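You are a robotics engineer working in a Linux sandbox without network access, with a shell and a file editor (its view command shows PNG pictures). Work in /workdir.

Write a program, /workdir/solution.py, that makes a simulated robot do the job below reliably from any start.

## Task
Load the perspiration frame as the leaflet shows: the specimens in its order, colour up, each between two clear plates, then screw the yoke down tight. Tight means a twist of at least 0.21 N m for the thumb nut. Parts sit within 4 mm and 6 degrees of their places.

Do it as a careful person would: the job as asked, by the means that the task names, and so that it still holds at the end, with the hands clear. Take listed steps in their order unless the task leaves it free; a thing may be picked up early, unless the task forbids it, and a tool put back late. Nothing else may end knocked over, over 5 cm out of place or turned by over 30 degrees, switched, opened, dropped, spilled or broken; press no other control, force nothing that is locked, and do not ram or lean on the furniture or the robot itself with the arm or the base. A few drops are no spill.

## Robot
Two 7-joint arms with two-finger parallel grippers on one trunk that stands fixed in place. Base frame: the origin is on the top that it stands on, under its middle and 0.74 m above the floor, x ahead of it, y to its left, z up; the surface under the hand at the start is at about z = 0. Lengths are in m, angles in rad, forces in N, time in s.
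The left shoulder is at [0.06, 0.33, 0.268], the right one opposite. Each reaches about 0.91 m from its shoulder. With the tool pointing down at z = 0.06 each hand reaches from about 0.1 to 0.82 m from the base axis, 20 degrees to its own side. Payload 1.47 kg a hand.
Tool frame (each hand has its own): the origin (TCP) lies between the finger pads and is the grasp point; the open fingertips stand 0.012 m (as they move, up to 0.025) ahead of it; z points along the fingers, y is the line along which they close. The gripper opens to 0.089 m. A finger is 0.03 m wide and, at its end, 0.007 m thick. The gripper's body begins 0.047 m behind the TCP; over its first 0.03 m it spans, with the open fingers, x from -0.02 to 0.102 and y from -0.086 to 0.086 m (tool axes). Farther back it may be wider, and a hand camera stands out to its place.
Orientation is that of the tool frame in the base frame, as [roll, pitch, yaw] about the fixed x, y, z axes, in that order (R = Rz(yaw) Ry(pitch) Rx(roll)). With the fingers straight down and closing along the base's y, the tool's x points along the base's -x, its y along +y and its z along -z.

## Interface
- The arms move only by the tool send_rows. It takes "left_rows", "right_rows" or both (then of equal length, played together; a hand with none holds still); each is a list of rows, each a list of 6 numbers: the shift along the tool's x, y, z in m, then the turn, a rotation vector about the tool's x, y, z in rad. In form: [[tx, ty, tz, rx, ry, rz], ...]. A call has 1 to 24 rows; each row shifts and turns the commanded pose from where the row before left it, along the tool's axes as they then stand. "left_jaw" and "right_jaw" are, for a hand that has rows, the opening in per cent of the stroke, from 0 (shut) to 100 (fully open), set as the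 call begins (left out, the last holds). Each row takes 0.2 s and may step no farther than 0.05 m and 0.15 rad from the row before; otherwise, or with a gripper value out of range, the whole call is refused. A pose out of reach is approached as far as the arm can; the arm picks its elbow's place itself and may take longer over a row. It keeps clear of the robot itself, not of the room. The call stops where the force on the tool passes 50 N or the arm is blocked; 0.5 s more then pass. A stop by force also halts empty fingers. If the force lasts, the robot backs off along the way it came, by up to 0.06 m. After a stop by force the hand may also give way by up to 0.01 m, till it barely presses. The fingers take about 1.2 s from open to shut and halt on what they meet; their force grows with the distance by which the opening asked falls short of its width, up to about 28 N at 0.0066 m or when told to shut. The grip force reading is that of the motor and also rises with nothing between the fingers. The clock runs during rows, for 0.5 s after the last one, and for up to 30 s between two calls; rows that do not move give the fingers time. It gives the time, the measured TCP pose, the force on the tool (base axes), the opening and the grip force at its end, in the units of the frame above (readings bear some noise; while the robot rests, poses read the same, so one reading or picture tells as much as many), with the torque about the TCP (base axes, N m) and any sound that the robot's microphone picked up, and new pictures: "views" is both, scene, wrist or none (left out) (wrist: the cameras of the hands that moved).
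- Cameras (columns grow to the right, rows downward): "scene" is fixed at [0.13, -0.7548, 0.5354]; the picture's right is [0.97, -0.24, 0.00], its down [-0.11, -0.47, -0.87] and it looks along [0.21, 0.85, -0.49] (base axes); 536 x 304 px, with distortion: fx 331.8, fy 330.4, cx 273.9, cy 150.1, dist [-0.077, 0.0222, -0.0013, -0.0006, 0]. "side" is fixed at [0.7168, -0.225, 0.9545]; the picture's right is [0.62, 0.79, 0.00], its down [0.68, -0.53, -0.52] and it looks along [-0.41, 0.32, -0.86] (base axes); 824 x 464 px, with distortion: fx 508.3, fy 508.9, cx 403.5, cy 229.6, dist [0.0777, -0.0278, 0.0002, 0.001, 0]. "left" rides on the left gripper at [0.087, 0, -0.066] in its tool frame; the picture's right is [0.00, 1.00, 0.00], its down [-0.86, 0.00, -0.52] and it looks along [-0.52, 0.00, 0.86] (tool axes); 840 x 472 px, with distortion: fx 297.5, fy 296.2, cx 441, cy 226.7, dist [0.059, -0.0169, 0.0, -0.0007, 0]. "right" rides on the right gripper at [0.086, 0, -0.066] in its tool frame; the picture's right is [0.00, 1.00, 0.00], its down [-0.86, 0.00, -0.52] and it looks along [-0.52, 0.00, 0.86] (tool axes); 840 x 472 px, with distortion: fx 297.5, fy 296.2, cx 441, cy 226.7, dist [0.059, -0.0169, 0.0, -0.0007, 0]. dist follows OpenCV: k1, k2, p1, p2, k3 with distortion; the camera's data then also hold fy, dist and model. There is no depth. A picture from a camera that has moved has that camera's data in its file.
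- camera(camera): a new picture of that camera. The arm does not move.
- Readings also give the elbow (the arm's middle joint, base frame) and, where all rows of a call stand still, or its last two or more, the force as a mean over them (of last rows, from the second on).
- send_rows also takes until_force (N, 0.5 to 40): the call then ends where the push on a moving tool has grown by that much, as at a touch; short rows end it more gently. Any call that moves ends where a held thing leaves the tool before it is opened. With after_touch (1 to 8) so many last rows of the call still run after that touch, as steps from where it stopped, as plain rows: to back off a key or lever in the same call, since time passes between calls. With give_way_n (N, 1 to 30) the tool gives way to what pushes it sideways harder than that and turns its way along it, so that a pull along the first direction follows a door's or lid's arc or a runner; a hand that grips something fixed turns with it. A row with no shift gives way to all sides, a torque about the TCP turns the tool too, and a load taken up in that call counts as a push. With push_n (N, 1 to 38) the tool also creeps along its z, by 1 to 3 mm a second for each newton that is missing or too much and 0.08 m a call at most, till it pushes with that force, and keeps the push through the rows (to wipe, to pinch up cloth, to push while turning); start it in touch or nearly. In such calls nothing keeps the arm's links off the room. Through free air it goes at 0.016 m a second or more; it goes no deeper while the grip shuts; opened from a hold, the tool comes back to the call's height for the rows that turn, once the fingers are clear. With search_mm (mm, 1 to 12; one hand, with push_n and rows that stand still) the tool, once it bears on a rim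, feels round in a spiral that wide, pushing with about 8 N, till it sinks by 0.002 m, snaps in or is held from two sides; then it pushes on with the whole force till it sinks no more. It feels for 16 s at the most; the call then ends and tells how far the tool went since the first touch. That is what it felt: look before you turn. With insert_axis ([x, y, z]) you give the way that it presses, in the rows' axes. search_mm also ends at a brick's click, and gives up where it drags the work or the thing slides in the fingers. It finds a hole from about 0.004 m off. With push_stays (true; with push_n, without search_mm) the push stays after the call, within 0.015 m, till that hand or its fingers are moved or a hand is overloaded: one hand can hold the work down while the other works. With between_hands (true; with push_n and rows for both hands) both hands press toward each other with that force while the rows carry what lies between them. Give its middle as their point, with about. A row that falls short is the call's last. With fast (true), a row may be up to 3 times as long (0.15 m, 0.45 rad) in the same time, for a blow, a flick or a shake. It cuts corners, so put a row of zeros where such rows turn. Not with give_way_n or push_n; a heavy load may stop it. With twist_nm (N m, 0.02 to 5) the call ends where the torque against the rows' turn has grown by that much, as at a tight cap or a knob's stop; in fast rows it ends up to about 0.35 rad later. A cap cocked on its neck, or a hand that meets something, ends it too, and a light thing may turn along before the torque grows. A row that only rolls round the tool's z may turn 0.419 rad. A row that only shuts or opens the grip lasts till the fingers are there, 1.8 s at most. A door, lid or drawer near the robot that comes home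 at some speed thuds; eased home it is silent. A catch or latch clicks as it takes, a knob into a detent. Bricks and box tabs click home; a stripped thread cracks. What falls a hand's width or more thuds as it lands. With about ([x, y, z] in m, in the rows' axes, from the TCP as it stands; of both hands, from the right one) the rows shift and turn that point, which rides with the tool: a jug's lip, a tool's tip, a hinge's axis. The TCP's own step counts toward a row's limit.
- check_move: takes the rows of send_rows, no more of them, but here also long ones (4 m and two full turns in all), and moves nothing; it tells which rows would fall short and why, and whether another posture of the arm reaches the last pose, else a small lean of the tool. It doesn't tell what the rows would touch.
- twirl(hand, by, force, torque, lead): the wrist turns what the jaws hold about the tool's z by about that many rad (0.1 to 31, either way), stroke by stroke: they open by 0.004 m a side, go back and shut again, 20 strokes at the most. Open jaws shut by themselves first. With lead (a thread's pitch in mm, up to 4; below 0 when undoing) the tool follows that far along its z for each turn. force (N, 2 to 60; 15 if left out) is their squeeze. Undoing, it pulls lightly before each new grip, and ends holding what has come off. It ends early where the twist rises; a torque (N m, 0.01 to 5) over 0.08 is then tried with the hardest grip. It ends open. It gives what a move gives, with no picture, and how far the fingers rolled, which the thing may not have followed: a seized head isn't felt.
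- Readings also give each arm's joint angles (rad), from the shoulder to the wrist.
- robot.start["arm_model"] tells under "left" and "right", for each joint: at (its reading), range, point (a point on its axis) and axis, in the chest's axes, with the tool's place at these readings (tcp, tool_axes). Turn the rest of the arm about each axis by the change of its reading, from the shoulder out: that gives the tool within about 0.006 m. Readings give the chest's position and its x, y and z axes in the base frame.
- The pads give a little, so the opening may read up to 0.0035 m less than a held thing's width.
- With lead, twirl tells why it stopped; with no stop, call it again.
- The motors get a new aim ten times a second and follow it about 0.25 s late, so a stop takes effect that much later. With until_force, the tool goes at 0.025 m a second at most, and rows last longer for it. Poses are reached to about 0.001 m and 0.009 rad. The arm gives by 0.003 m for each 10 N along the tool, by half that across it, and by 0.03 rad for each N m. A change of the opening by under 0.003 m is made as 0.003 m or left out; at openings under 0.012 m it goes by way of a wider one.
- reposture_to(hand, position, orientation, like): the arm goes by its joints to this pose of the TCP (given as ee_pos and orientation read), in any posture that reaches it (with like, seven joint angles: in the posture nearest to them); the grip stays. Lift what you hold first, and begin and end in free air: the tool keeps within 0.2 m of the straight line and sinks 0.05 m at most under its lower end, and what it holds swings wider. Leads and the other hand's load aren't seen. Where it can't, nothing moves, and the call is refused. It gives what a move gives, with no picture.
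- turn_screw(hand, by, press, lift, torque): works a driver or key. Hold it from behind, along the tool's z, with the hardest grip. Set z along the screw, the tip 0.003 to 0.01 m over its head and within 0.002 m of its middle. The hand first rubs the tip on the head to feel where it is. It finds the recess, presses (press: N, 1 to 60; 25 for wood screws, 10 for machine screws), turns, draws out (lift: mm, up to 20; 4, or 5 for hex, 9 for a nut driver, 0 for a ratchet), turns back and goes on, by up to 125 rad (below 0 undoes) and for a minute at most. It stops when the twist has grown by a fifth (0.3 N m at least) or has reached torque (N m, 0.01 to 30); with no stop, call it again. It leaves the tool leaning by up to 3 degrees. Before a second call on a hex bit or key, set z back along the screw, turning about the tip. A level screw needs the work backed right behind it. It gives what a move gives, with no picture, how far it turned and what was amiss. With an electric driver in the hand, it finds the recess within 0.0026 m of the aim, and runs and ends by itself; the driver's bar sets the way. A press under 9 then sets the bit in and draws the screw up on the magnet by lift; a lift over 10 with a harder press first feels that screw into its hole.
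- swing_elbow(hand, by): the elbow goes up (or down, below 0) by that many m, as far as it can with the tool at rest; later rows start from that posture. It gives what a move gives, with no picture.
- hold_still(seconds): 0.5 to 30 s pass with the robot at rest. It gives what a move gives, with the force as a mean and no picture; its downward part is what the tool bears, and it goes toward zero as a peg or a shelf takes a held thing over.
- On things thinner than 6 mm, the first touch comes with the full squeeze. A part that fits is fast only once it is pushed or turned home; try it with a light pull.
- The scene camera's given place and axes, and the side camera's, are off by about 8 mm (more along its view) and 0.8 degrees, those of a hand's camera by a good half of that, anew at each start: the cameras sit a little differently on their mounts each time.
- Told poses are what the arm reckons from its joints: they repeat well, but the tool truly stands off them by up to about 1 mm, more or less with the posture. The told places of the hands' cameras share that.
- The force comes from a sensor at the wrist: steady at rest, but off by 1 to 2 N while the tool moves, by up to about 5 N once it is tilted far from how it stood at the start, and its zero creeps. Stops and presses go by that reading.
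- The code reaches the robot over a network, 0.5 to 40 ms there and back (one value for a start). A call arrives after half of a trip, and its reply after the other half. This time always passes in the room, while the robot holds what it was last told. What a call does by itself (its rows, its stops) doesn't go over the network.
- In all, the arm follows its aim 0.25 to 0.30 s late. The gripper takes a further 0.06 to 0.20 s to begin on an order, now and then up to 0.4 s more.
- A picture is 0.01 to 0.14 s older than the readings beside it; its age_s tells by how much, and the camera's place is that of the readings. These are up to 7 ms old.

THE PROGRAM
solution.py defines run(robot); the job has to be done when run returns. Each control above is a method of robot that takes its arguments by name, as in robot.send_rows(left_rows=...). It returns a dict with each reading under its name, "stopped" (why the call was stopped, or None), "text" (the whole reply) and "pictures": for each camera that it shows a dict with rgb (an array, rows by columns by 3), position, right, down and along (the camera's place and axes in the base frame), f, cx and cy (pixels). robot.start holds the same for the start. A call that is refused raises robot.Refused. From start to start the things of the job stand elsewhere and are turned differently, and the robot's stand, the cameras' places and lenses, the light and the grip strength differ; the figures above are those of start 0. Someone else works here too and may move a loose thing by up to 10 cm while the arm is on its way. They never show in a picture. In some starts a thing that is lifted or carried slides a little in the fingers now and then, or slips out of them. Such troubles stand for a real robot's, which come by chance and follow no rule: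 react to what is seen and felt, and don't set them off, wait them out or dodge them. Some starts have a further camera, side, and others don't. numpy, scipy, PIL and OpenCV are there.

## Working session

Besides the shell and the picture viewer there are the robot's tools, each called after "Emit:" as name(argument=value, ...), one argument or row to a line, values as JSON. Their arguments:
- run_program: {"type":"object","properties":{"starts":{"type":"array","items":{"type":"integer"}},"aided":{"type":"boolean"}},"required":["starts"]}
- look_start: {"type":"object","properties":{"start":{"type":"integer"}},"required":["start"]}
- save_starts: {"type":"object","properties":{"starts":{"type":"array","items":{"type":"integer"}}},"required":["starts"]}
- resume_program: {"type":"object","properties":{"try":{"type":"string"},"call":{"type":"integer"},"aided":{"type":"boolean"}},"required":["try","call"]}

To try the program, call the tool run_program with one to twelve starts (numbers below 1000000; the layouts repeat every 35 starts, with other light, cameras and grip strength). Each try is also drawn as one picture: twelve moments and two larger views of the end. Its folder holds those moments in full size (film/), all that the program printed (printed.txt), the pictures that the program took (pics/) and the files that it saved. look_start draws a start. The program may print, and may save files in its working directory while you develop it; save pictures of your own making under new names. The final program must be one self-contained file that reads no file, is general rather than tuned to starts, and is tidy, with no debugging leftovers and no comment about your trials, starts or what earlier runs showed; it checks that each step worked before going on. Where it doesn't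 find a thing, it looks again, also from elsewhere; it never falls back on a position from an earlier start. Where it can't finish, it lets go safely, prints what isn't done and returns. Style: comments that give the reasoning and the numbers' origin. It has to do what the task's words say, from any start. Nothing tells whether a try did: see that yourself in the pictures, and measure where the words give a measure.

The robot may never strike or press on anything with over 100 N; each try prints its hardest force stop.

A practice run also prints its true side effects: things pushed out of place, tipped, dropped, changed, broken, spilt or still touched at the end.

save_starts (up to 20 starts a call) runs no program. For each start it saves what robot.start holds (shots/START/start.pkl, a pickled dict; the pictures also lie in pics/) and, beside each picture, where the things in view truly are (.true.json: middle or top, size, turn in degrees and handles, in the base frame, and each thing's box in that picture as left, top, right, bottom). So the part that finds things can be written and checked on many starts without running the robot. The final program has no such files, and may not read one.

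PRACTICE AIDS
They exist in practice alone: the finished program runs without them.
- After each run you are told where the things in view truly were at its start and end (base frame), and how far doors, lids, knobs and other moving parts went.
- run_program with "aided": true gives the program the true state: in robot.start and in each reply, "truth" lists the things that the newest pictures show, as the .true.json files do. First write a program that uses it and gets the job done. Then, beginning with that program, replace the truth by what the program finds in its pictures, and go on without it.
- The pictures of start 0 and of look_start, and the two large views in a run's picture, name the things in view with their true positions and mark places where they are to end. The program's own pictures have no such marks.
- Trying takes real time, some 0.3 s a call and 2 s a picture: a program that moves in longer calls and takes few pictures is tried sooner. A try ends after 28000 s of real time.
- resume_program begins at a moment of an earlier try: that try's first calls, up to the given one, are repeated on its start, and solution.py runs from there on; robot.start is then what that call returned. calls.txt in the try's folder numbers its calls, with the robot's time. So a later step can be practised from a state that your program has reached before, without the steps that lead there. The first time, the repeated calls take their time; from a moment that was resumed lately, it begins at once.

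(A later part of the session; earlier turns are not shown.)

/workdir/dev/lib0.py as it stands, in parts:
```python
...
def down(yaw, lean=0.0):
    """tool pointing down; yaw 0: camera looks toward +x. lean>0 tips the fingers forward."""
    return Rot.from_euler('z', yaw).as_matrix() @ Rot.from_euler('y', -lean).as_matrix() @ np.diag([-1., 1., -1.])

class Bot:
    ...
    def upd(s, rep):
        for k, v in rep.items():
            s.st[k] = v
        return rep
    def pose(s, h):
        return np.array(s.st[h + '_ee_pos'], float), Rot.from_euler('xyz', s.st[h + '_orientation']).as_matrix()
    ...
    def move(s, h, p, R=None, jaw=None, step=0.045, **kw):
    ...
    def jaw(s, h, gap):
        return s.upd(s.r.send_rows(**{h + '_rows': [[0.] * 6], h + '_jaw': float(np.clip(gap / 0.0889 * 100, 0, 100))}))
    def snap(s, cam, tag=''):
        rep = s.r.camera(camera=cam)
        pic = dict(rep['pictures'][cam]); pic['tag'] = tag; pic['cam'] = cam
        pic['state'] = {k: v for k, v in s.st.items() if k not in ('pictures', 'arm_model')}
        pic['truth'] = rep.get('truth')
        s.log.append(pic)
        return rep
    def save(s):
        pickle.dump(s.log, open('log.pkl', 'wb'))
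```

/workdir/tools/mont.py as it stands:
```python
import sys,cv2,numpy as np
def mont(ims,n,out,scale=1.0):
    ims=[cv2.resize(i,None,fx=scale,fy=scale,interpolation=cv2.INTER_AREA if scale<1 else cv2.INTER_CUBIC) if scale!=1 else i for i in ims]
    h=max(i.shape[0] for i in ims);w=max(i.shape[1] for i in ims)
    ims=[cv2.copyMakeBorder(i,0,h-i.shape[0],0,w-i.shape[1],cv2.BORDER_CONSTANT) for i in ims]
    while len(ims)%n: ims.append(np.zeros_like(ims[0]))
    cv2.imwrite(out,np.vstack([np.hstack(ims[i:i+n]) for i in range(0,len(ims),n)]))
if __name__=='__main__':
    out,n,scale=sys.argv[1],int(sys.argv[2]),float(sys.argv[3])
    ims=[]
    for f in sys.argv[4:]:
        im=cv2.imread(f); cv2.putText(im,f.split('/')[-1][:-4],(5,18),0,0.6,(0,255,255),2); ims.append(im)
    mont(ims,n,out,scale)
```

View /workdir/view/a.png

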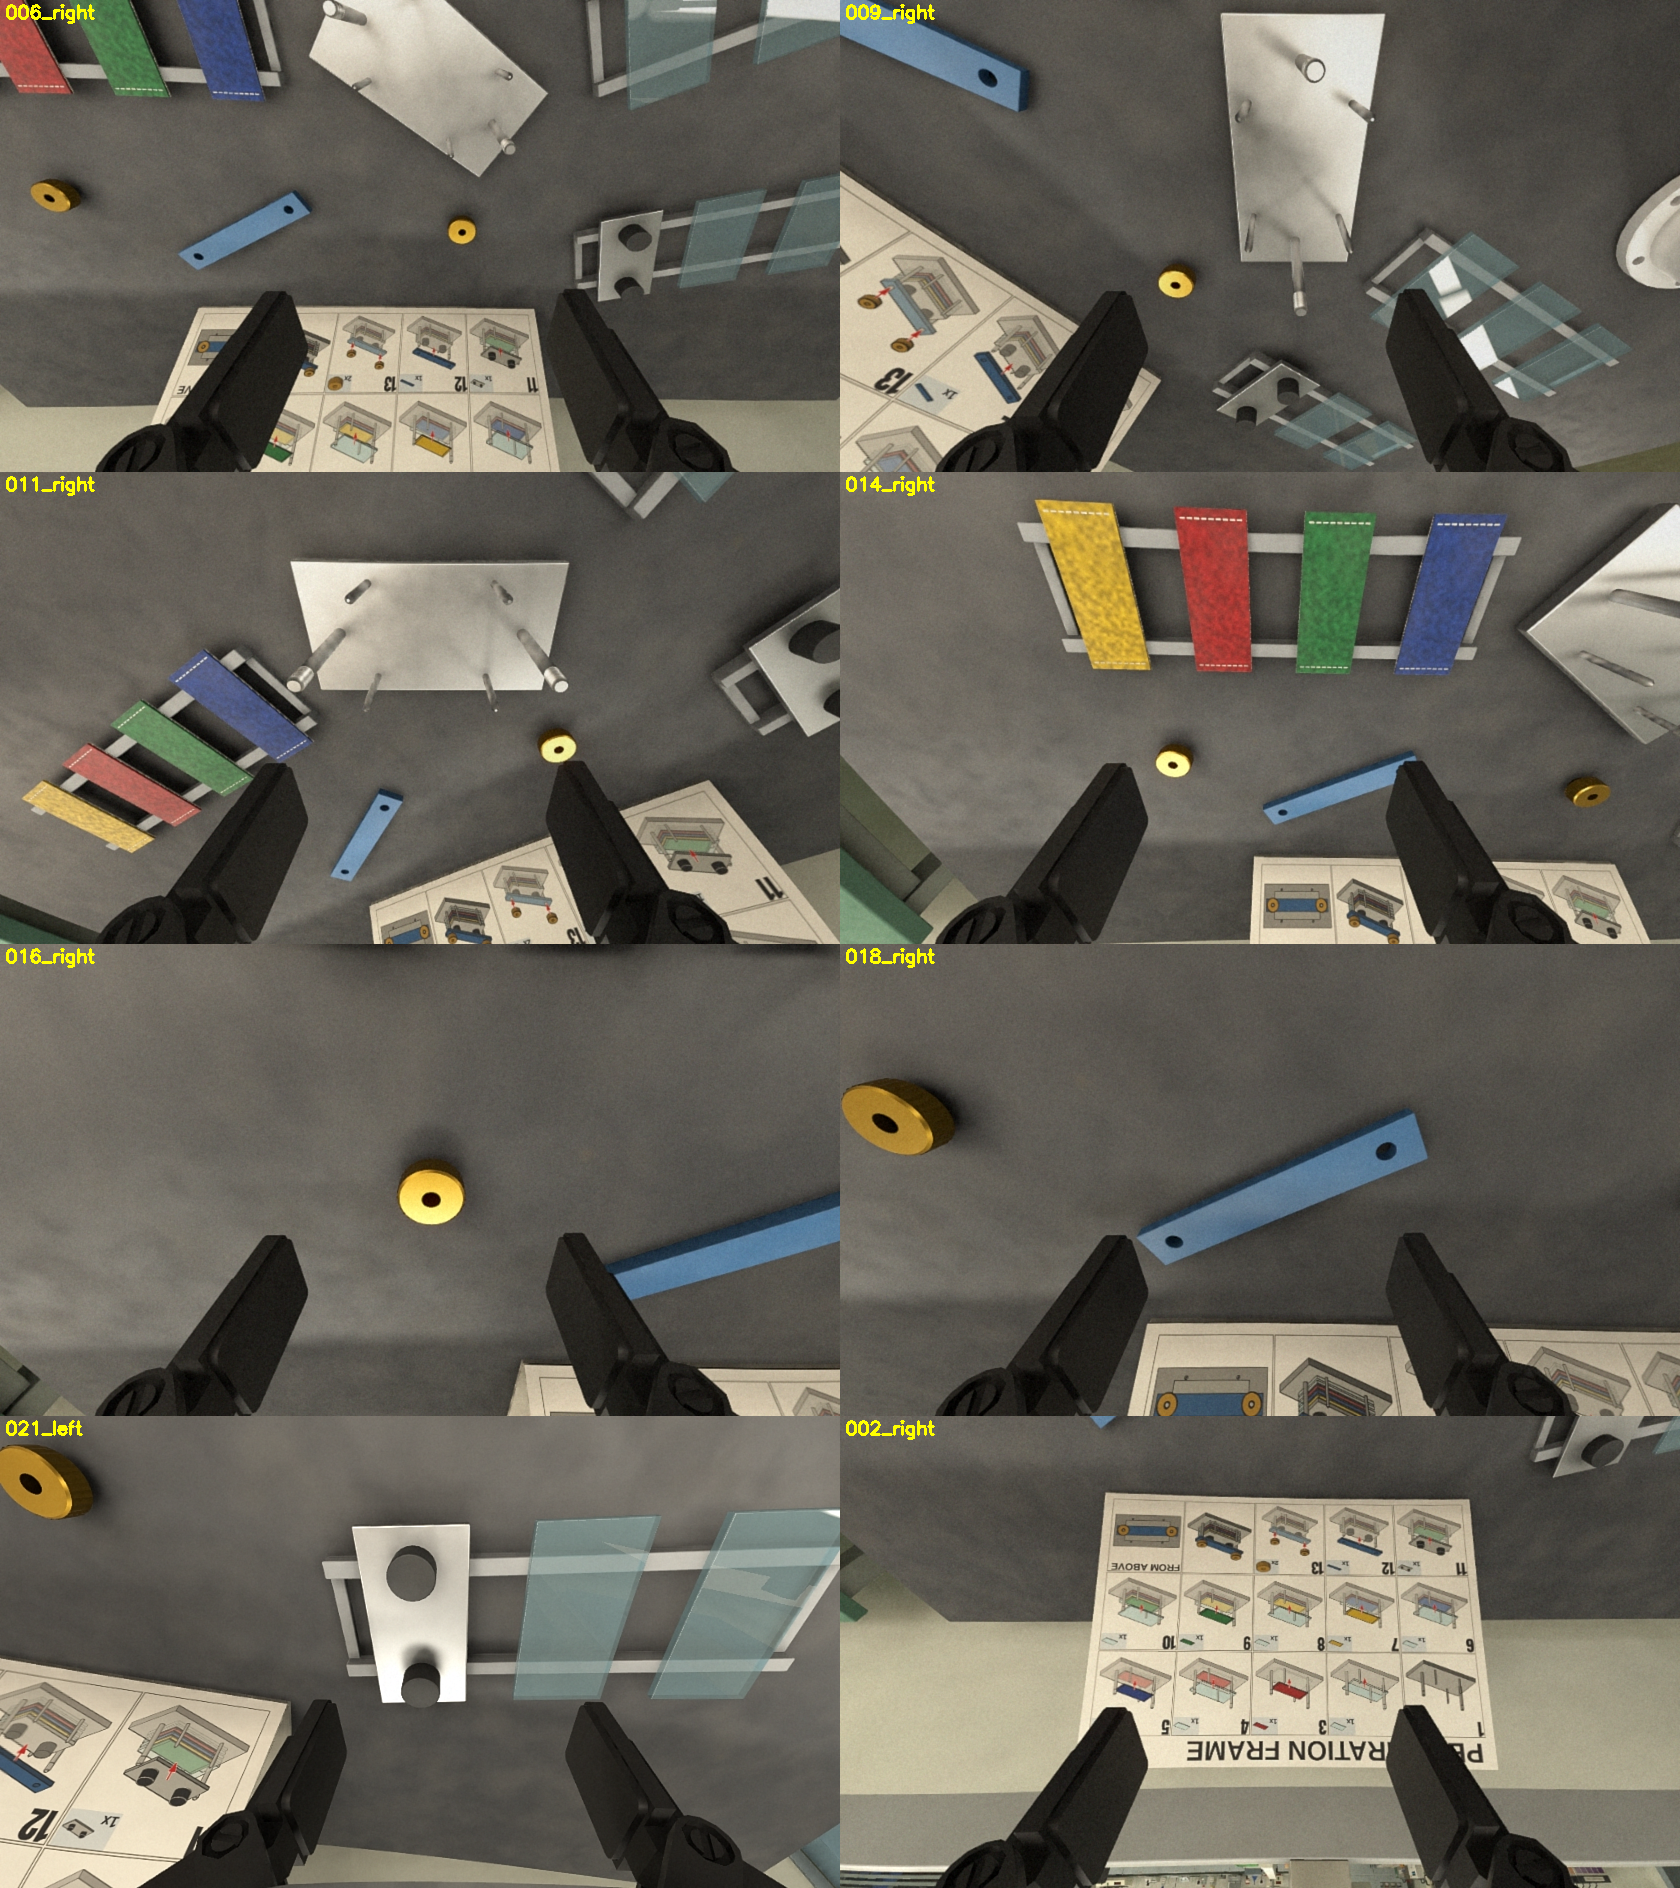

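```bash
cd /workdir; python3 -c "
import cv2,numpy as np
a=cv2.imread('runs/003_start0/pics/004_right.png')[70:300,200:690][::-1,::-1]
a=cv2.resize(a,None,fx=3,fy=3,interpolation=cv2.INTER_CUBIC)
b=cv2.imread('runs/003_start0/pics/011_right.png')[70:260,270:600]
b=cv2.resize(b,None,fx=3,fy=3,interpolation=cv2.INTER_CUBIC)
c=cv2.imread('runs/003_start0/pics/009_right.png')[140:330,370:530]
c=cv2.resize(c,None,fx=3,fy=3,interpolation=cv2.INTER_CUBIC)
cv2.imwrite('view/a.png',np.vstack([a,np.hstack([b,c])]))
"
```

```text
(no output)
```

View /workdir/view/a.png

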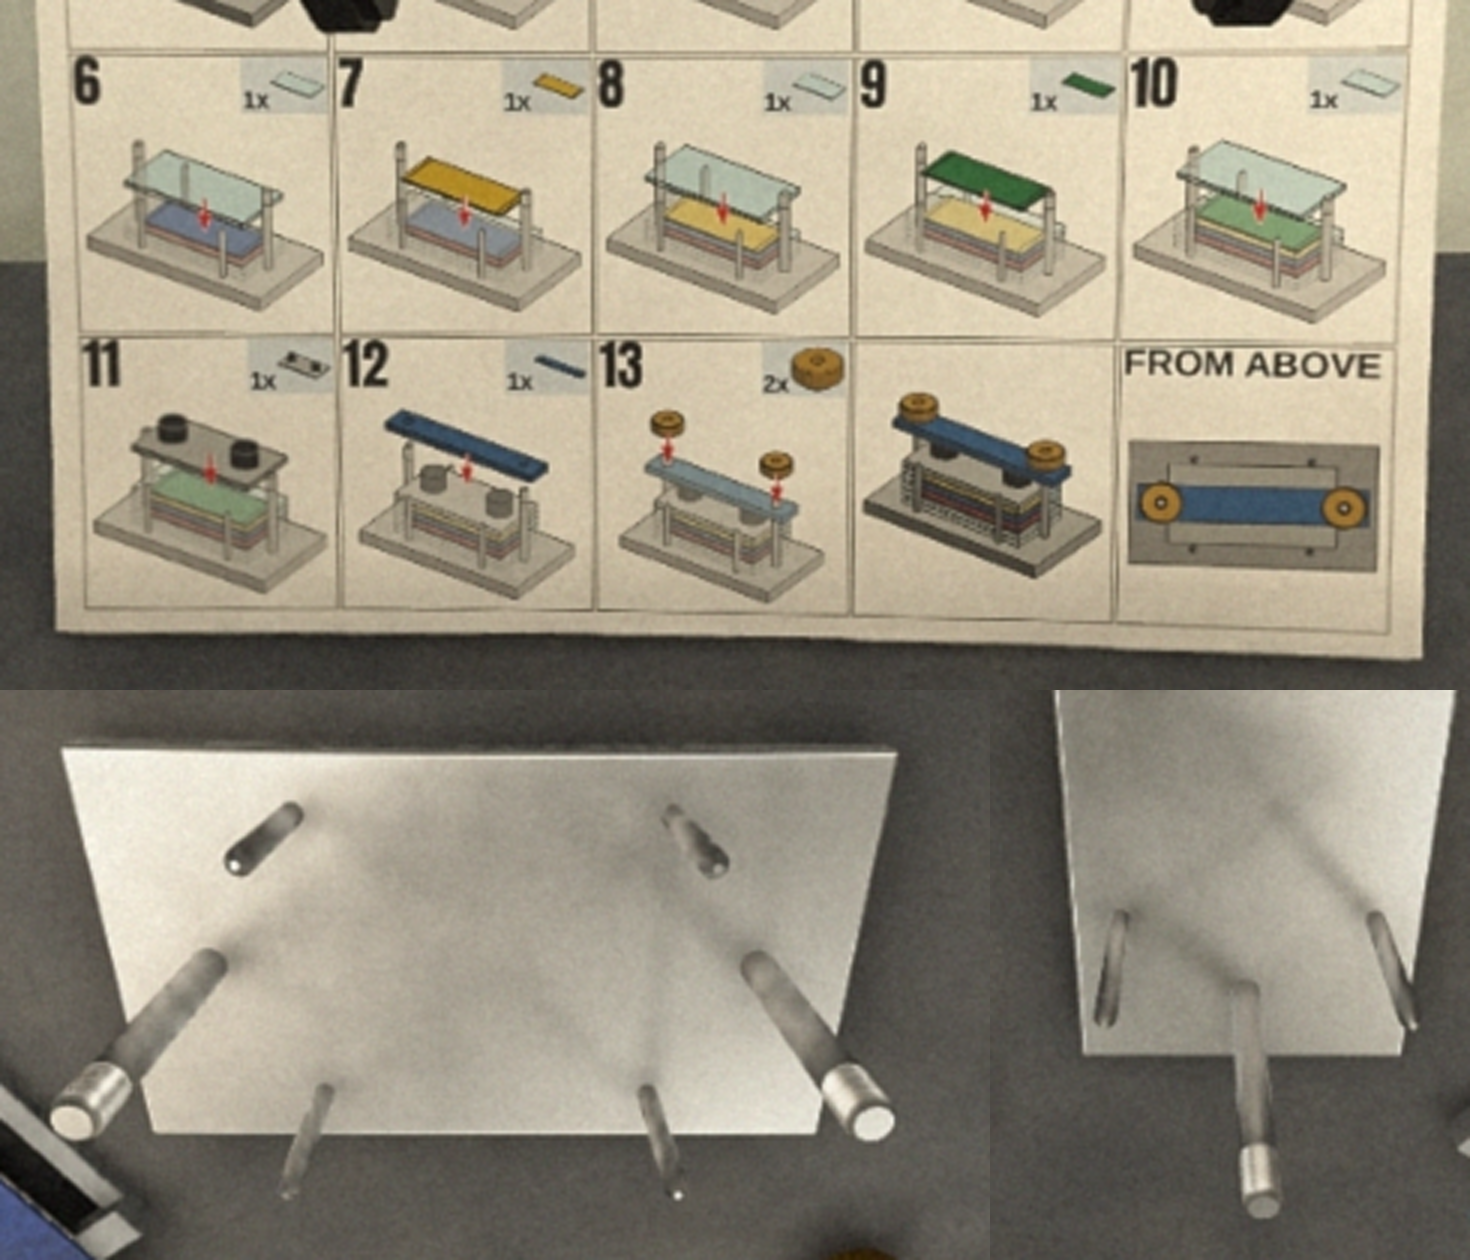

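```bash
cd /workdir; python3 -c "
import pickle,numpy as np
A=pickle.load(open('tools/allt.pkl','rb'))
L=np.array([0.06,0.33]);R=np.array([0.06,-0.33])
for s in range(35):
    o=[]
    for nm in ['frame base','acrylic plate','pressure plate','webbing specimen','yoke bar','thumb nut']:
        c=np.array([t['centre'][:2] for t in A[s] if t['name']==nm])
        dl=np.linalg.norm(c-L,axis=1);dr=np.linalg.norm(c-R,axis=1)
        if len(c)==1:o.append('%s L%.2f R%.2f'%(nm[:4],dl[0],dr[0]))
        else:o.append('%s L%.2f-%.2f R%.2f-%.2f'%(nm[:4],dl.min(),dl.max(),dr.min(),dr.max()))
    print(s,' | '.join(o),[ (t['name'],t['tilt'],t['foot_top_z']) for t in A[s] if t['tilt']])
for s in (4,10,22):
    print(s,[(t['name'][:4],t['centre'][:2],t['yaw']) for t in A[s]])
print([(s,t['centre'],t['yaw']) for s in A for t in A[s] if t['name']=='leaflet'])
"; pip list 2>/dev/null | head -50; which gcc g++ cc
```

```text
0 fram L0.33 R0.49 | acry L0.17-0.41 R0.63-0.90 | pres L0.42 R0.76 | webb L0.44-0.64 R0.21-0.34 | yoke L0.58 R0.45 | thum L0.43-0.68 R0.35-0.60 []
1 fram L0.36 R0.35 | acry L0.16-0.42 R0.53-0.84 | pres L0.41 R0.68 | webb L0.57-0.73 R0.21-0.33 | yoke L0.39 R0.46 | thum L0.54-0.67 R0.43-0.48 []
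2 fram L0.25 R0.45 | acry L0.15-0.43 R0.64-0.89 | pres L0.40 R0.73 | webb L0.45-0.63 R0.18-0.34 | yoke L0.65 R0.40 | thum L0.34-0.46 R0.57-0.59 []
3 fram L0.60 R0.24 | acry L0.20-0.43 R0.35-0.67 | pres L0.47 R0.52 | webb L0.73-0.95 R0.16-0.34 | yoke L0.69 R0.40 | thum L0.45-0.89 R0.29-0.38 []
4 fram L0.64 R0.51 | acry L0.23-0.53 R0.22-0.50 | pres L0.36 R0.54 | webb L0.78-0.92 R0.65-0.87 | yoke L0.56 R0.61 | thum L0.61-0.72 R0.73-0.76 []
5 fram L0.40 R0.57 | acry L0.16-0.41 R0.57-0.89 | pres L0.37 R0.72 | webb L0.49-0.66 R0.13-0.31 | yoke L0.55 R0.47 | thum L0.26-0.64 R0.38-0.41 []
6 fram L0.27 R0.54 | acry L0.19-0.41 R0.73-0.97 | pres L0.39 R0.84 | webb L0.37-0.57 R0.17-0.36 | yoke L0.59 R0.32 | thum L0.39-0.41 R0.46-0.59 []
7 fram L0.31 R0.47 | acry L0.16-0.42 R0.61-0.89 | pres L0.40 R0.74 | webb L0.51-0.70 R0.23-0.33 | yoke L0.73 R0.42 | thum L0.41-0.56 R0.30-0.40 []
8 fram L0.35 R0.61 | acry L0.24-0.46 R0.75-0.98 | pres L0.40 R0.82 | webb L0.38-0.57 R0.29-0.44 | yoke L0.61 R0.41 | thum L0.27-0.52 R0.47-0.60 []
9 fram L0.29 R0.58 | acry L0.26-0.47 R0.78-0.97 | pres L0.39 R0.78 | webb L0.36-0.55 R0.17-0.37 | yoke L0.67 R0.40 | thum L0.42-0.47 R0.66-0.70 []
10 fram L0.63 R0.44 | acry L0.22-0.50 R0.25-0.47 | pres L0.33 R0.51 | webb L0.68-0.87 R0.62-0.82 | yoke L0.49 R0.58 | thum L0.65-0.76 R0.56-0.77 []
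11 fram L0.26 R0.44 | acry L0.16-0.42 R0.66-0.91 | pres L0.40 R0.76 | webb L0.48-0.66 R0.13-0.30 | yoke L0.48 R0.53 | thum L0.59-0.61 R0.31-0.46 []
12 fram L0.28 R0.48 | acry L0.15-0.38 R0.69-0.86 | pres L0.40 R0.67 | webb L0.37-0.57 R0.17-0.36 | yoke L0.66 R0.39 | thum L0.51-0.60 R0.48-0.48 []
13 fram L0.27 R0.50 | acry L0.18-0.40 R0.65-0.84 | pres L0.39 R0.68 | webb L0.45-0.65 R0.23-0.35 | yoke L0.62 R0.33 | thum L0.54-0.75 R0.13-0.49 []
14 fram L0.30 R0.47 | acry L0.17-0.43 R0.67-0.90 | pres L0.38 R0.74 | webb L0.53-0.66 R0.26-0.42 | yoke L0.44 R0.54 | thum L0.42-0.51 R0.17-0.29 []
15 fram L0.22 R0.49 | acry L0.13-0.43 R0.69-0.95 | pres L0.41 R0.81 | webb L0.39-0.56 R0.15-0.36 | yoke L0.47 R0.55 | thum L0.41-0.63 R0.32-0.69 []
16 fram L0.27 R0.57 | acry L0.17-0.47 R0.75-0.98 | pres L0.38 R0.81 | webb L0.39-0.55 R0.20-0.40 | yoke L0.51 R0.16 | thum L0.48-0.54 R0.44-0.49 []
17 fram L0.29 R0.58 | acry L0.17-0.47 R0.76-1.01 | pres L0.40 R0.85 | webb L0.41-0.58 R0.28-0.44 | yoke L0.50 R0.51 | thum L0.32-0.45 R0.42-0.65 []
18 fram L0.34 R0.61 | acry L0.23-0.42 R0.74-0.95 | pres L0.44 R0.82 | webb L0.37-0.54 R0.18-0.39 | yoke L0.58 R0.40 | thum L0.41-0.61 R0.49-0.53 []
19 fram L0.24 R0.62 | acry L0.15-0.51 R0.75-1.04 | pres L0.41 R0.87 | webb L0.31-0.47 R0.25-0.46 | yoke L0.54 R0.47 | thum L0.36-0.41 R0.60-0.80 []
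20 fram L0.60 R0.30 | acry L0.22-0.42 R0.33-0.66 | pres L0.47 R0.52 | webb L0.75-0.96 R0.26-0.38 | yoke L0.80 R0.17 | thum L0.75-0.79 R0.36-0.37 []
21 fram L0.19 R0.62 | acry L0.18-0.47 R0.79-1.00 | pres L0.38 R0.83 | webb L0.40-0.54 R0.38-0.55 | yoke L0.32 R0.66 | thum L0.44-0.65 R0.53-0.67 []
22 fram L0.50 R0.50 | acry L0.56-0.87 R0.69-0.88 | pres L0.71 R0.61 | webb L0.20-0.25 R0.45-0.58 | yoke L0.56 R0.37 | thum L0.42-0.47 R0.31-0.61 []
23 fram L0.32 R0.43 | acry L0.17-0.41 R0.57-0.79 | pres L0.44 R0.64 | webb L0.55-0.77 R0.16-0.23 | yoke L0.62 R0.40 | thum L0.50-0.67 R0.31-0.36 []
24 fram L0.54 R0.20 | acry L0.21-0.47 R0.32-0.64 | pres L0.53 R0.50 | webb L0.72-0.90 R0.24-0.28 | yoke L0.67 R0.36 | thum L0.80-0.93 R0.39-0.40 []
25 fram L0.25 R0.59 | acry L0.16-0.48 R0.73-1.01 | pres L0.38 R0.84 | webb L0.37-0.54 R0.16-0.37 | yoke L0.43 R0.60 | thum L0.40-0.58 R0.39-0.70 []
26 fram L0.17 R0.62 | acry L0.13-0.45 R0.78-0.99 | pres L0.35 R0.81 | webb L0.29-0.47 R0.23-0.44 | yoke L0.49 R0.44 | thum L0.35-0.60 R0.39-0.59 []
27 fram L0.32 R0.51 | acry L0.16-0.46 R0.67-0.93 | pres L0.37 R0.75 | webb L0.43-0.62 R0.17-0.34 | yoke L0.41 R0.66 | thum L0.27-0.56 R0.45-0.49 []
28 fram L0.21 R0.50 | acry L0.24-0.43 R0.69-0.93 | pres L0.38 R0.76 | webb L0.39-0.61 R0.25-0.36 | yoke L0.43 R0.58 | thum L0.56-0.57 R0.41-0.49 []
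29 fram L0.19 R0.54 | acry L0.24-0.41 R0.76-0.93 | pres L0.38 R0.78 | webb L0.36-0.55 R0.23-0.41 | yoke L0.45 R0.22 | thum L0.39-0.45 R0.54-0.62 []
30 fram L0.33 R0.51 | acry L0.20-0.43 R0.68-0.92 | pres L0.37 R0.76 | webb L0.47-0.66 R0.22-0.34 | yoke L0.57 R0.44 | thum L0.29-0.75 R0.34-0.38 []
31 fram L0.31 R0.48 | acry L0.21-0.46 R0.69-0.92 | pres L0.39 R0.75 | webb L0.46-0.65 R0.20-0.35 | yoke L0.67 R0.36 | thum L0.39-0.59 R0.45-0.60 []
32 fram L0.57 R0.22 | acry L0.18-0.46 R0.37-0.65 | pres L0.53 R0.55 | webb L0.75-0.95 R0.19-0.32 | yoke L0.83 R0.39 | thum L0.72-1.01 R0.42-0.52 []
33 fram L0.37 R0.58 | acry L0.19-0.44 R0.70-0.91 | pres L0.39 R0.74 | webb L0.42-0.61 R0.27-0.41 | yoke L0.19 R0.48 | thum L0.46-0.66 R0.35-0.53 []
34 fram L0.63 R0.35 | acry L0.27-0.46 R0.28-0.67 | pres L0.51 R0.54 | webb L0.76-0.97 R0.18-0.35 | yoke L0.84 R0.35 | thum L0.70-0.95 R0.26-0.39 []
4 [('fram', [0.525, -0.111], 104.0), ('acry', [0.372, -0.099], 109.0), ('webb', [0.818, -0.094], 108.0), ('acry', [0.287, -0.128], 109.0), ('webb', [0.679, -0.138], 108.0), ('acry', [0.201, -0.157], 109.0), ('webb', [0.887, -0.071], 108.0), ('acry', [0.263, 0.129], 90.0), ('webb', [0.748, -0.116], 108.0), ('acry', [0.173, 0.13], 90.0), ('pres', [0.353, 0.129], 90.0), ('yoke', [0.542, 0.041], -163.0), ('thum', [0.723, 0.037], -1.0), ('thum', [0.637, 0.123], 28.0), ('plat', [0.263, 0.129], 0.0), ('plat', [0.287, -0.128], 19.0)]
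10 [('fram', [0.458, -0.153], -7.0), ('acry', [0.284, -0.118], 79.0), ('webb', [0.761, -0.065], 90.0), ('acry', [0.195, -0.101], 79.0), ('webb', [0.615, -0.065], 90.0), ('acry', [0.107, -0.085], 79.0), ('webb', [0.834, -0.065], 90.0), ('acry', [0.204, 0.119], 92.0), ('webb', [0.688, -0.065], 90.0), ('acry', [0.114, 0.117], 92.0), ('pres', [0.312, 0.111], 73.0), ('yoke', [0.477, 0.079], -166.0), ('thum', [0.676, 0.124], 117.0), ('thum', [0.606, -0.203], -19.0), ('leaf', [0.578, 0.3], -1.0), ('plat', [0.204, 0.119], 2.0)]
22 [('fram', [0.434, -0.002], 3.0), ('acry', [0.598, 0.173], -88.0), ('webb', [0.144, 0.15], -65.0), ('acry', [0.688, 0.176], -88.0), ('webb', [0.276, 0.213], -65.0), ('acry', [0.777, 0.18], -88.0), ('webb', [0.079, 0.118], -65.0), ('acry', [0.712, -0.112], -100.0), ('webb', [0.21, 0.181], -65.0), ('acry', [0.8, -0.127], -100.0), ('pres', [0.623, -0.097], -100.0), ('yoke', [0.368, -0.132], 23.0), ('thum', [0.211, -0.064], 78.0), ('thum', [0.476, 0.115], 47.0), ('leaf', [0.382, -0.306], -178.0), ('plat', [0.712, -0.112], 170.0)]
[(1, [0.643, -0.036, 0.133], -89.0), (2, [0.653, 0.062, 0.133], -87.0), (3, [0.658, -0.188, 0.133], -89.0), (5, [0.648, -0.045, 0.133], -93.0), (6, [0.585, 0.121, 0.133], -90.0), (9, [0.639, 0.12, 0.133], -90.0), (10, [0.578, 0.3, 0.133], -1.0), (11, [0.653, -0.006, 0.133], -86.0), (12, [0.627, 0.025, 0.133], -88.0), (14, [0.621, -0.048, 0.133], -79.0), (15, [0.646, 0.058, 0.133], -92.0), (16, [0.654, 0.113, 0.133], -92.0), (17, [0.634, 0.163, 0.133], -92.0), (18, [0.651, 0.08, 0.133], -89.0), (22, [0.382, -0.306, 0.133], -178.0), (25, [0.643, 0.13, 0.133], -86.0), (26, [0.606, 0.13, 0.133], -90.0), (27, [0.64, -0.089, 0.133], -87.0), (31, [0.624, -0.046, 0.133], -90.0), (33, [0.587, -0.057, 0.133], -90.0), (34, [0.65, -0.265, 0.133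], -87.0)]which: no gcc in (/usr/local/sbin:/usr/local/bin:/usr/sbin:/usr/bin:/sbin:/bin)
which: no g++ in (/usr/local/sbin:/usr/local/bin:/usr/sbin:/usr/bin:/sbin:/bin)
which: no cc in (/usr/local/sbin:/usr/local/bin:/usr/sbin:/usr/bin:/sbin:/bin)
```

```bash
cd /workdir; cat > dev/ex2.py <<'E'

def longrows(b,h,poses):
    p0,R0=b.pose(h); out=[]
    for p,R in poses:
        p=np.array(p,float)
        out.append([float(x) for x in list(R0.T@(p-p0))+list(Rot.from_matrix(R0.T@R).as_rotvec())]); p0,R0=p,R
    return out
def run(robot):
    b = Bot(robot)
    b.move('right',[0.3,-0.5,0.3],down(0))
    b.move('left',[0.42,0.33,0.2],down(0))
    print(b.st['left_joint angles'])
    for lean in (0,-10,-20,-30):
        for yaw in (0,45,90,135,180,-45,-90,-135):
            R=Rot.from_euler('y',-np.radians(lean)).as_matrix()@down(np.radians(yaw))
            res=[]
            for r in (0.24,0.21,0.19,0.17,0.15,0.13,0.11):
                t=time.time()
                rep=robot.check_move(left_rows=longrows(b,'left',[([0.42,0.33,0.2],down(np.radians(yaw/2))),([0.42,0.33,0.2],R),([0.06+r,0.33,0.12],R),([0.06+r,0.33,0.03],R)]))
                res.append((r,rep['text']))
                if 'no clear' in rep['text'] and 'lean' not in rep['text']: break
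            print(lean,yaw)
            for x in res: print('    ',x)
E
cat dev/lib0.py dev/ex2.py > solution.py
```

```text
(no output)
```

Emit:
run_program(
  starts=[0],
  aided=true,
)

```text
start 0: the program ran to its end; ended at 6 s after 203 calls; force stops 0; side effects: none; picture: runs/004_start0/film.png
truly, at the start (base frame, m): frame base middle [0.297, 0.099, 0.045], turned -125.0 degrees; acrylic plate middle [0.26, 0.269, 0.015], turned 20.0 degrees; webbing specimen middle [0.263, -0.204, 0.013], turned -1.0 degrees; acrylic plate middle [0.228, 0.354, 0.015], turned 20.0 degrees; webbing specimen middle [0.266, -0.058, 0.013], turned -1.0 degrees; acrylic plate middle [0.197, 0.438, 0.015], turned 20.0 degrees; webbing specimen middle [0.262, -0.277, 0.013], turned -1.0 degrees; acrylic plate middle [0.459, 0.398, 0.015], turned 13.0 degrees; webbing specimen middle [0.265, -0.131, 0.013], turned -1.0 degrees; acrylic plate middle [0.438, 0.485, 0.015], turned 13.0 degrees; pressure plate middle [0.479, 0.31, 0.023], turned 13.0 degrees; yoke bar middle [0.449, -0.105, 0.004], turned -62.0 degrees; thumb nut middle [0.404, -0.258, 0.008], turned 9.0 degrees; thumb nut middle [0.443, 0.128, 0.008], turned -60.0 degrees; plate rest middle [0.459, 0.398, 0.006], turned -77.0 degrees; plate rest middle [0.264, -0.168, 0.006], turned -91.0 degrees
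truly, at the end (base frame, m): frame base middle [0.297, 0.099, 0.045], turned -125.0 degrees; acrylic plate middle [0.26, 0.269, 0.015], turned 20.0 degrees; webbing specimen middle [0.263, -0.204, 0.013], turned -1.0 degrees; acrylic plate middle [0.228, 0.354, 0.015], turned 20.0 degrees; webbing specimen middle [0.266, -0.058, 0.013], turned -1.0 degrees; acrylic plate middle [0.197, 0.438, 0.015], turned 20.0 degrees; webbing specimen middle [0.262, -0.277, 0.013], turned -1.0 degrees; acrylic plate middle [0.459, 0.398, 0.015], turned 13.0 degrees; webbing specimen middle [0.265, -0.131, 0.013], turned -1.0 degrees; acrylic plate middle [0.438, 0.485, 0.015], turned 13.0 degrees; pressure plate middle [0.479, 0.31, 0.023], turned 13.0 degrees; yoke bar middle [0.449, -0.105, 0.004], turned -62.0 degrees; thumb nut middle [0.404, -0.258, 0.008], turned 9.0 degrees; thumb nut middle [0.443, 0.128, 0.008], turned -60.0 degrees; plate rest middle [0.459, 0.398, 0.006], turned -77.0 degrees; plate rest middle [0.228, 0.354, 0.006], turned -70.0 degrees
ort by 0.001 m and 0.524 rad; another posture of the arm reaches the last pose)')
     (0.21, 'left hand would fall short: row 1, 2, 3, 4 (row 1: joint 2, 7 at its end (1 is at the shoulder); short by 0.001 m and 0.524 rad; another posture of the arm reaches the last pose)')
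     (0.19, 'left hand would fall short: row 1, 2, 3, 4 (row 1: joint 2, 7 at its end (1 is at the shoulder); short by 0.001 m and 0.524 rad; another posture of the arm reaches the last pose)')
     (0.17, 'left hand would fall short: row 1, 2, 3, 4 (row 1: joint 2, 7 at its end (1 is at the shoulder); short by 0.001 m and 0.524 rad; another posture of the arm reaches the last pose)')
     (0.15, 'left hand would fall short: row 1, 2, 3, 4 (row 1: joint 2, 7 at its end (1 is at the shoulder); short by 0.001 m and 0.524 rad; another posture of the arm reaches the last pose)')
     (0.13, 'left hand would fall short: row 1, 2, 3, 4 (row 1: joint 2, 7 at its end (1 is at the shoulder); short by 0.001 m and 0.524 rad; another posture of the arm reaches the last pose)')
     (0.11, 'left hand would fall short: row 1, 2, 3, 4 (row 1: joint 2, 7 at its end (1 is at the shoulder); short by 0.001 m and 0.524 rad; another posture of the arm reaches the last pose)')
-30 -45
     (0.24, 'every row is in reach')
     (0.21, 'every row is in reach')
     (0.19, 'every row is in reach')
     (0.17, 'every row is in reach')
     (0.15, 'every row is in reach')
     (0.13, 'every row is in reach')
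     (0.11, "left hand would fall short: row 4 (row 4: the arm would meet the robot's body; short by 0.074 m and 0.0 rad; no clear posture reaches the last pose from here)")
-30 -90
     (0.24, 'every row is in reach')
     (0.21, 'every row is in reach')
     (0.19, 'every row is in reach')
     (0.17, 'every row is in reach')
     (0.15, 'every row is in reach')
     (0.13, "left hand would fall short: row 4 (row 4: the arm would meet the robot's body; short by 0.048 m and 0.0 rad; no clear posture reaches the last pose from here; it does with the tool turned by [0.0, 0.262, 0.0] rad about the base axes)")
-30 -135
     (0.24, 'every row is in reach')
     (0.21, 'every row is in reach')
     (0.19, 'every row is in reach')
     (0.17, 'every row is in reach')
     (0.15, 'every row is in reach')
     (0.13, 'every row is in reach')
     (0.11, "left hand would fall short: row 3, 4 (row 3: the arm would meet the robot's body; short by 0.007 m and 0.0 rad; no clear posture reaches the last pose from here)")
```

```bash
cd /workdir; python3 - <<'E'
import re
cur=None
for l in open('runs/004_start0/printed.txt'):
    l=l.strip()
    if l.startswith('('):
        r,t=eval(l)
        c='ok' if 'every row' in t else ('alt' if 'another posture' in t else ('lean' if 'does with' in t else 'NO'))
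        m=re.search(r'\(row (\d): (.*?);',t)
        print(f' {r}:{c}'+(f'[{m.group(1)}{m.group(2)[:22].replace("the arm would meet the","body").replace(" at its end","")}]' if m and c!='ok' else ''),end='')
    else: print('\n',l,end=' ')
E
```

```text
 [-1.105, -0.641, 0.979, 2.435, 0.565, 1.166, 2.665] 
 0 0  0.24:ok 0.21:ok 0.19:alt[4body] 0.17:lean[3body]
 0 45  0.24:alt[3body] 0.21:alt[3body] 0.19:alt[3body] 0.17:alt[3body] 0.15:alt[3body] 0.13:lean[3body]
 0 90  0.24:alt[2joint 2, 7 ] 0.21:alt[2joint 2, 7 ] 0.19:alt[2joint 2, 7 ] 0.17:alt[2joint 2, 7 ] 0.15:lean[2joint 2, 7 ]
 0 135  0.24:alt[1joint 2, 7 ] 0.21:alt[1joint 2, 7 ] 0.19:alt[1joint 2, 7 ] 0.17:alt[1joint 2, 7 ] 0.15:alt[1joint 2, 7 ] 0.13:alt[1joint 2, 7 ] 0.11:NO[1joint 2, 7 ]
 0 180  0.24:alt[1joint 2, 7 ] 0.21:alt[1joint 2, 7 ] 0.19:alt[1joint 2, 7 ] 0.17:alt[1joint 2, 7 ] 0.15:alt[1joint 2, 7 ] 0.13:alt[1joint 2, 7 ] 0.11:lean[1joint 2, 7 ]
 0 -45  0.24:ok 0.21:ok 0.19:lean[4body]
 0 -90  0.24:ok 0.21:ok 0.19:alt[4body] 0.17:alt[4body] 0.15:lean[3body]
 0 -135  0.24:ok 0.21:ok 0.19:alt[4body] 0.17:alt[4joint 2, 4 ] 0.15:alt[4joint 2, 4 ] 0.13:alt[4joint 2, 4 ] 0.11:NO[3joint 2, 4 ]
 -10 0  0.24:ok 0.21:ok 0.19:ok 0.17:ok 0.15:lean[3body]
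 -10 45  0.24:ok 0.21:alt[4body] 0.19:alt[3body] 0.17:alt[3body] 0.15:alt[3body] 0.13:alt[3body] 0.11:NO[3body]
 -10 90  0.24:alt[2joint 2, 7 ] 0.21:alt[2joint 2, 7 ] 0.19:alt[2joint 2, 7 ] 0.17:alt[2joint 2, 7 ] 0.15:lean[2joint 2, 7 ]
 -10 135  0.24:alt[1joint 2, 7 ] 0.21:alt[1joint 2, 7 ] 0.19:alt[1joint 2, 7 ] 0.17:alt[1joint 2, 7 ] 0.15:alt[1joint 2, 7 ] 0.13:alt[1joint 2, 7 ] 0.11:NO[1joint 2, 7 ]
 -10 180  0.24:alt[1joint 2, 7 ] 0.21:alt[1joint 2, 7 ] 0.19:alt[1joint 2, 7 ] 0.17:alt[1joint 2, 7 ] 0.15:alt[1joint 2, 7 ] 0.13:alt[1joint 2, 7 ] 0.11:lean[1joint 2, 7 ]
 -10 -45  0.24:ok 0.21:ok 0.19:ok 0.17:ok 0.15:alt[4body] 0.13:alt[4body] 0.11:NO[3body]
 -10 -90  0.24:ok 0.21:ok 0.19:ok 0.17:ok 0.15:lean[4body]
 -10 -135  0.24:ok 0.21:ok 0.19:ok 0.17:ok 0.15:ok 0.13:alt[4body] 0.11:NO[3body]
 -20 0  0.24:ok 0.21:ok 0.19:ok 0.17:ok 0.15:alt[3body] 0.13:lean[3body]
 -20 45  0.24:ok 0.21:ok 0.19:alt[4body] 0.17:alt[4body] 0.15:alt[3body] 0.13:alt[3body] 0.11:NO[3body]
 -20 90  0.24:alt[2joint 2, 7 ] 0.21:alt[2joint 2, 7 ] 0.19:alt[2joint 2, 7 ] 0.17:alt[2joint 2, 7 ] 0.15:alt[2joint 2, 7 ] 0.13:lean[2joint 2, 7 ]
 -20 135  0.24:alt[1joint 2, 7 ] 0.21:alt[1joint 2, 7 ] 0.19:alt[1joint 2, 7 ] 0.17:alt[1joint 2, 7 ] 0.15:alt[1joint 2, 7 ] 0.13:alt[1joint 2, 7 ] 0.11:NO[1joint 2, 7 ]
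 -20 180  0.24:alt[1joint 2, 7 ] 0.21:alt[1joint 2, 7 ] 0.19:alt[1joint 2, 7 ] 0.17:alt[1joint 2, 7 ] 0.15:alt[1joint 2, 7 ] 0.13:alt[1joint 2, 7 ] 0.11:alt[1joint 2, 7 ]
 -20 -45  0.24:ok 0.21:ok 0.19:ok 0.17:ok 0.15:ok 0.13:ok 0.11:NO[3body]
 -20 -90  0.24:ok 0.21:ok 0.19:ok 0.17:ok 0.15:ok 0.13:lean[4body]
 -20 -135  0.24:ok 0.21:ok 0.19:ok 0.17:ok 0.15:ok 0.13:ok 0.11:NO[3body]
 -30 0  0.24:ok 0.21:ok 0.19:ok 0.17:ok 0.15:ok 0.13:alt[3body] 0.11:lean[3body]
 -30 45  0.24:ok 0.21:ok 0.19:ok 0.17:ok 0.15:ok 0.13:alt[3body] 0.11:NO[3body]
 -30 90  0.24:alt[2joint 2, 7 ] 0.21:alt[2joint 2, 7 ] 0.19:alt[2joint 2, 7 ] 0.17:alt[2joint 2, 7 ] 0.15:alt[2joint 2, 7 ] 0.13:lean[2joint 2, 7 ]
 -30 135  0.24:alt[1joint 2, 7 ] 0.21:alt[1joint 2, 7 ] 0.19:alt[1joint 2, 7 ] 0.17:alt[1joint 2, 7 ] 0.15:alt[1joint 2, 7 ] 0.13:alt[1joint 2, 7 ] 0.11:NO[1joint 2, 7 ]
 -30 180  0.24:alt[1joint 2, 7 ] 0.21:alt[1joint 2, 7 ] 0.19:alt[1joint 2, 7 ] 0.17:alt[1joint 2, 7 ] 0.15:alt[1joint 2, 7 ] 0.13:alt[1joint 2, 7 ] 0.11:alt[1joint 2, 7 ]
 -30 -45  0.24:ok 0.21:ok 0.19:ok 0.17:ok 0.15:ok 0.13:ok 0.11:NO[4body]
 -30 -90  0.24:ok 0.21:ok 0.19:ok 0.17:ok 0.15:ok 0.13:lean[4body]
 -30 -135  0.24:ok 0.21:ok 0.19:ok 0.17:ok 0.15:ok 0.13:ok 0.11:NO[3body]
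```

```bash
cd /workdir; cat > dev/ex3.py <<'E'

def rpy(R): return [float(x) for x in Rot.from_matrix(R).as_euler('xyz')]
def run(robot):
    b = Bot(robot)
    # base views with the right hand
    c=np.array([0.297,0.099])
    for yaw,z,lean,off in [(55,0.16,0,0.02),(55,0.13,-0.3,0.0),(10,0.16,0,0.03),(-35,0.14,0,0.03),(-35,0.13,0.3,0.0),(100,0.16,0,0.03),(145,0.14,0,0.03),(190,0.16,0,0.03),(235,0.16,0,0.02),(145,0.25,-0.3,0.03),(55,0.25,-0.3,0.03)]:
        a=np.radians(yaw)
        b.move('right',list(c+off*np.array([np.cos(a),np.sin(a)]))+[z],down(a,lean)); b.snap('right','base')
    b.move('right',[0.35,-0.3,0.3],down(0.5))
    for g in (0.07,0.058,0.04,0.026,0.0):
        b.jaw('right',g); print(g,b.st['right_finger_gap'],b.st['right_finger_force'],b.st['t']); b.snap('right','fing')
    b.save()
    for r,yaw in [(0.19,0),(0.19,180),(0.17,180),(0.15,180),(0.13,180),(0.17,90),(0.17,-90),(0.13,135),(0.13,-135)]:
        az=np.radians(75)
        p=[0.06+r*np.cos(az),0.33+r*np.sin(az),0.06]
        try:
            rep=b.upd(robot.reposture_to(hand='left',position=[float(x) for x in p],orientation=rpy(down(az+np.radians(yaw)))))
            print(r,yaw,rep['stopped'],rep['t'],rep['left_joint angles'],rep['left_elbow'],rep['left_ee_pos'])
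            b.snap('side')
            rep=b.move('left',p[:2]+[0.2]); print('   up',rep['left_joint angles'],rep['left_ee_pos'])
            rep=b.move('left',p[:2]+[0.06]); print('   dn',rep['left_joint angles'],rep['left_ee_pos'])
            rep=b.move('left',p[:2]+[0.2])
        except robot.Refused as e: print(r,yaw,'refused',e)
E
cat dev/lib0.py dev/ex3.py > solution.py
```

```text
(no output)
```

Emit:
run_program(
  starts=[0],
  aided=true,
)

```text
start 0: the program ran to its end; ended at 85 s after 74 calls; force stops 0; side effects: none; picture: runs/005_start0/film.png
truly, at the start (base frame, m): frame base middle [0.297, 0.099, 0.045], turned -125.0 degrees; acrylic plate middle [0.26, 0.269, 0.015], turned 20.0 degrees; webbing specimen middle [0.263, -0.204, 0.013], turned -1.0 degrees; acrylic plate middle [0.228, 0.354, 0.015], turned 20.0 degrees; webbing specimen middle [0.266, -0.058, 0.013], turned -1.0 degrees; acrylic plate middle [0.197, 0.438, 0.015], turned 20.0 degrees; webbing specimen middle [0.262, -0.277, 0.013], turned -1.0 degrees; acrylic plate middle [0.459, 0.398, 0.015], turned 13.0 degrees; webbing specimen middle [0.265, -0.131, 0.013], turned -1.0 degrees; acrylic plate middle [0.438, 0.485, 0.015], turned 13.0 degrees; pressure plate middle [0.479, 0.31, 0.023], turned 13.0 degrees; yoke bar middle [0.449, -0.105, 0.004], turned -62.0 degrees; thumb nut middle [0.404, -0.258, 0.008], turned 9.0 degrees; thumb nut middle [0.443, 0.128, 0.008], turned -60.0 degrees; plate rest middle [0.459, 0.398, 0.006], turned -77.0 degrees; plate rest middle [0.264, -0.168, 0.006], turned -91.0 degrees
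truly, at the end (base frame, m): frame base middle [0.297, 0.099, 0.045], turned -125.0 degrees; acrylic plate middle [0.26, 0.269, 0.015], turned 20.0 degrees; webbing specimen middle [0.263, -0.204, 0.013], turned -1.0 degrees; acrylic plate middle [0.228, 0.354, 0.015], turned 20.0 degrees; webbing specimen middle [0.266, -0.058, 0.013], turned -1.0 degrees; acrylic plate middle [0.197, 0.438, 0.015], turned 20.0 degrees; webbing specimen middle [0.262, -0.277, 0.013], turned -1.0 degrees; acrylic plate middle [0.459, 0.398, 0.015], turned 13.0 degrees; webbing specimen middle [0.265, -0.131, 0.013], turned -1.0 degrees; acrylic plate middle [0.438, 0.485, 0.015], turned 13.0 degrees; pressure plate middle [0.479, 0.31, 0.023], turned 13.0 degrees; yoke bar middle [0.449, -0.105, 0.004], turned -62.0 degrees; thumb nut middle [0.404, -0.258, 0.008], turned 9.0 degrees; thumb nut middle [0.443, 0.128, 0.008], turned -60.0 degrees; plate rest middle [0.228, 0.354, 0.006], turned -70.0 degrees; plate rest middle [0.264, -0.168, 0.006], turned -91.0 degrees
0.07 0.0699 0.1 23.1
0.058 0.058 0.0 24.2
0.04 0.0399 0.1 25.4
0.026 0.026 0.1 26.6
0.0 0.0 23.2 27.7
0.19 0 None 31.6 [0.241, -0.546, -1.22, 2.805, 2.313, -0.726, 1.068] [-0.0609, 0.4109, 0.5279] [0.1096, 0.5128, 0.0595]
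   up [0.049, -0.826, -0.81, 2.59, 2.543, -1.253, 0.948] [0.1079, 0.5141, 0.2008]
   dn [0.244, -0.536, -1.229, 2.8, 2.323, -0.721, 1.052] [0.1096, 0.5132, 0.0594]
0.19 180 None 39.3 [0.454, -1.19, -1.333, 2.894, 1.895, -1.26, -1.634] [-0.158, 0.4929, 0.388] [0.1088, 0.5134, 0.0601]
   up [0.323, -1.091, -0.864, 2.637, 2.393, -1.443, -1.888] [0.1086, 0.5137, 0.1998]
   dn [0.401, -0.963, -1.3, 2.869, 2.007, -1.059, -1.735] [0.1091, 0.5127, 0.0603]
0.17 180 None 44.6 [0.344, -0.934, -1.223, 2.934, 2.046, -1.023, -1.714] [-0.1349, 0.452, 0.4571] [0.1041, 0.4947, 0.0605]
   up [0.257, -1.087, -0.784, 2.693, 2.452, -1.426, -1.888] [0.1029, 0.4934, 0.1997]
   dn [0.337, -0.923, -1.223, 2.932, 2.054, -1.011, -1.728] [0.1036, 0.494, 0.0602]
0.15 180 None 49.9 [0.274, -0.923, -1.138, 2.997, 2.098, -0.99, -1.721] [-0.139, 0.4358, 0.4618] [0.0988, 0.4748, 0.06]
   up [0.225, -1.115, -0.714, 2.738, 2.505, -1.429, -1.873] [0.099, 0.4748, 0.2]
   dn [0.276, -0.929, -1.147, 2.997, 2.093, -0.993, -1.719] [0.0983, 0.4746, 0.0594]
0.13 180 refused it found no way there; nothing moved
0.17 90 None 59.5 [0.007, -0.415, -1.038, 2.831, 2.51, -0.63, 2.423] [-0.033, 0.376, 0.5469] [0.1039, 0.4945, 0.0599]
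   up [-0.159, -0.759, -0.674, 2.628, 2.66, -1.194, 2.386] [0.1036, 0.4937, 0.1997]
   dn [0.01, -0.417, -1.038, 2.829, 2.512, -0.635, 2.423] [0.1044, 0.4941, 0.0608]
0.17 -90 None 67.3 [0.253, -0.737, -1.169, 2.904, 2.176, -0.855, -0.304] [-0.1041, 0.422, 0.4991] [0.1038, 0.4942, 0.0601]
   up [0.122, -0.963, -0.763, 2.667, 2.515, -1.333, -0.471] [0.1032, 0.4941, 0.2001]
   dn [0.258, -0.728, -1.171, 2.902, 2.183, -0.85, -0.302] [0.1043, 0.4934, 0.0596]
0.13 135 None 74.8 [-0.103, -0.574, -0.829, 2.988, 2.452, -0.686, -2.896] [-0.072, 0.355, 0.5331] [0.0934, 0.4553, 0.0597]
   up [0.033, -1.031, -0.6, 2.765, 2.616, -1.353, -2.796] [0.0933, 0.4558, 0.2003]
   dn [0.099, -0.754, -0.956, 3.026, 2.276, -0.827, -2.646] [0.0938, 0.4554, 0.06]
0.13 -135 None 81.0 [-0.328, -0.45, -0.698, 2.951, 2.63, -0.607, -1.587] [-0.037, 0.3329, 0.549] [0.0935, 0.4557, 0.0597]
   up [-0.375, -0.824, -0.468, 2.724, 2.777, -1.203, -1.618] [0.0936, 0.4554, 0.2002]
   dn [-0.304, -0.459, -0.71, 2.953, 2.616, -0.613, -1.564] [0.0937, 0.4551, 0.0598]
```

```bash
cd /workdir; ls runs/005_start0/pics | grep side.png | tr '\n' ' '; cd runs/005_start0/pics;  python3 ../../../tools/mont.py /workdir/view/a.png 3 0.7 $(ls *side.png | tail -n 8 | head -n 4) $(ls *side.png | tail -n 1) $(ls *right.png | tail -n 2 | head -n 1)
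```

```text
000_side.png 040_side.png 046_side.png 052_side.png 058_side.png 065_side.png 071_side.png 077_side.png 083_side.png 
```

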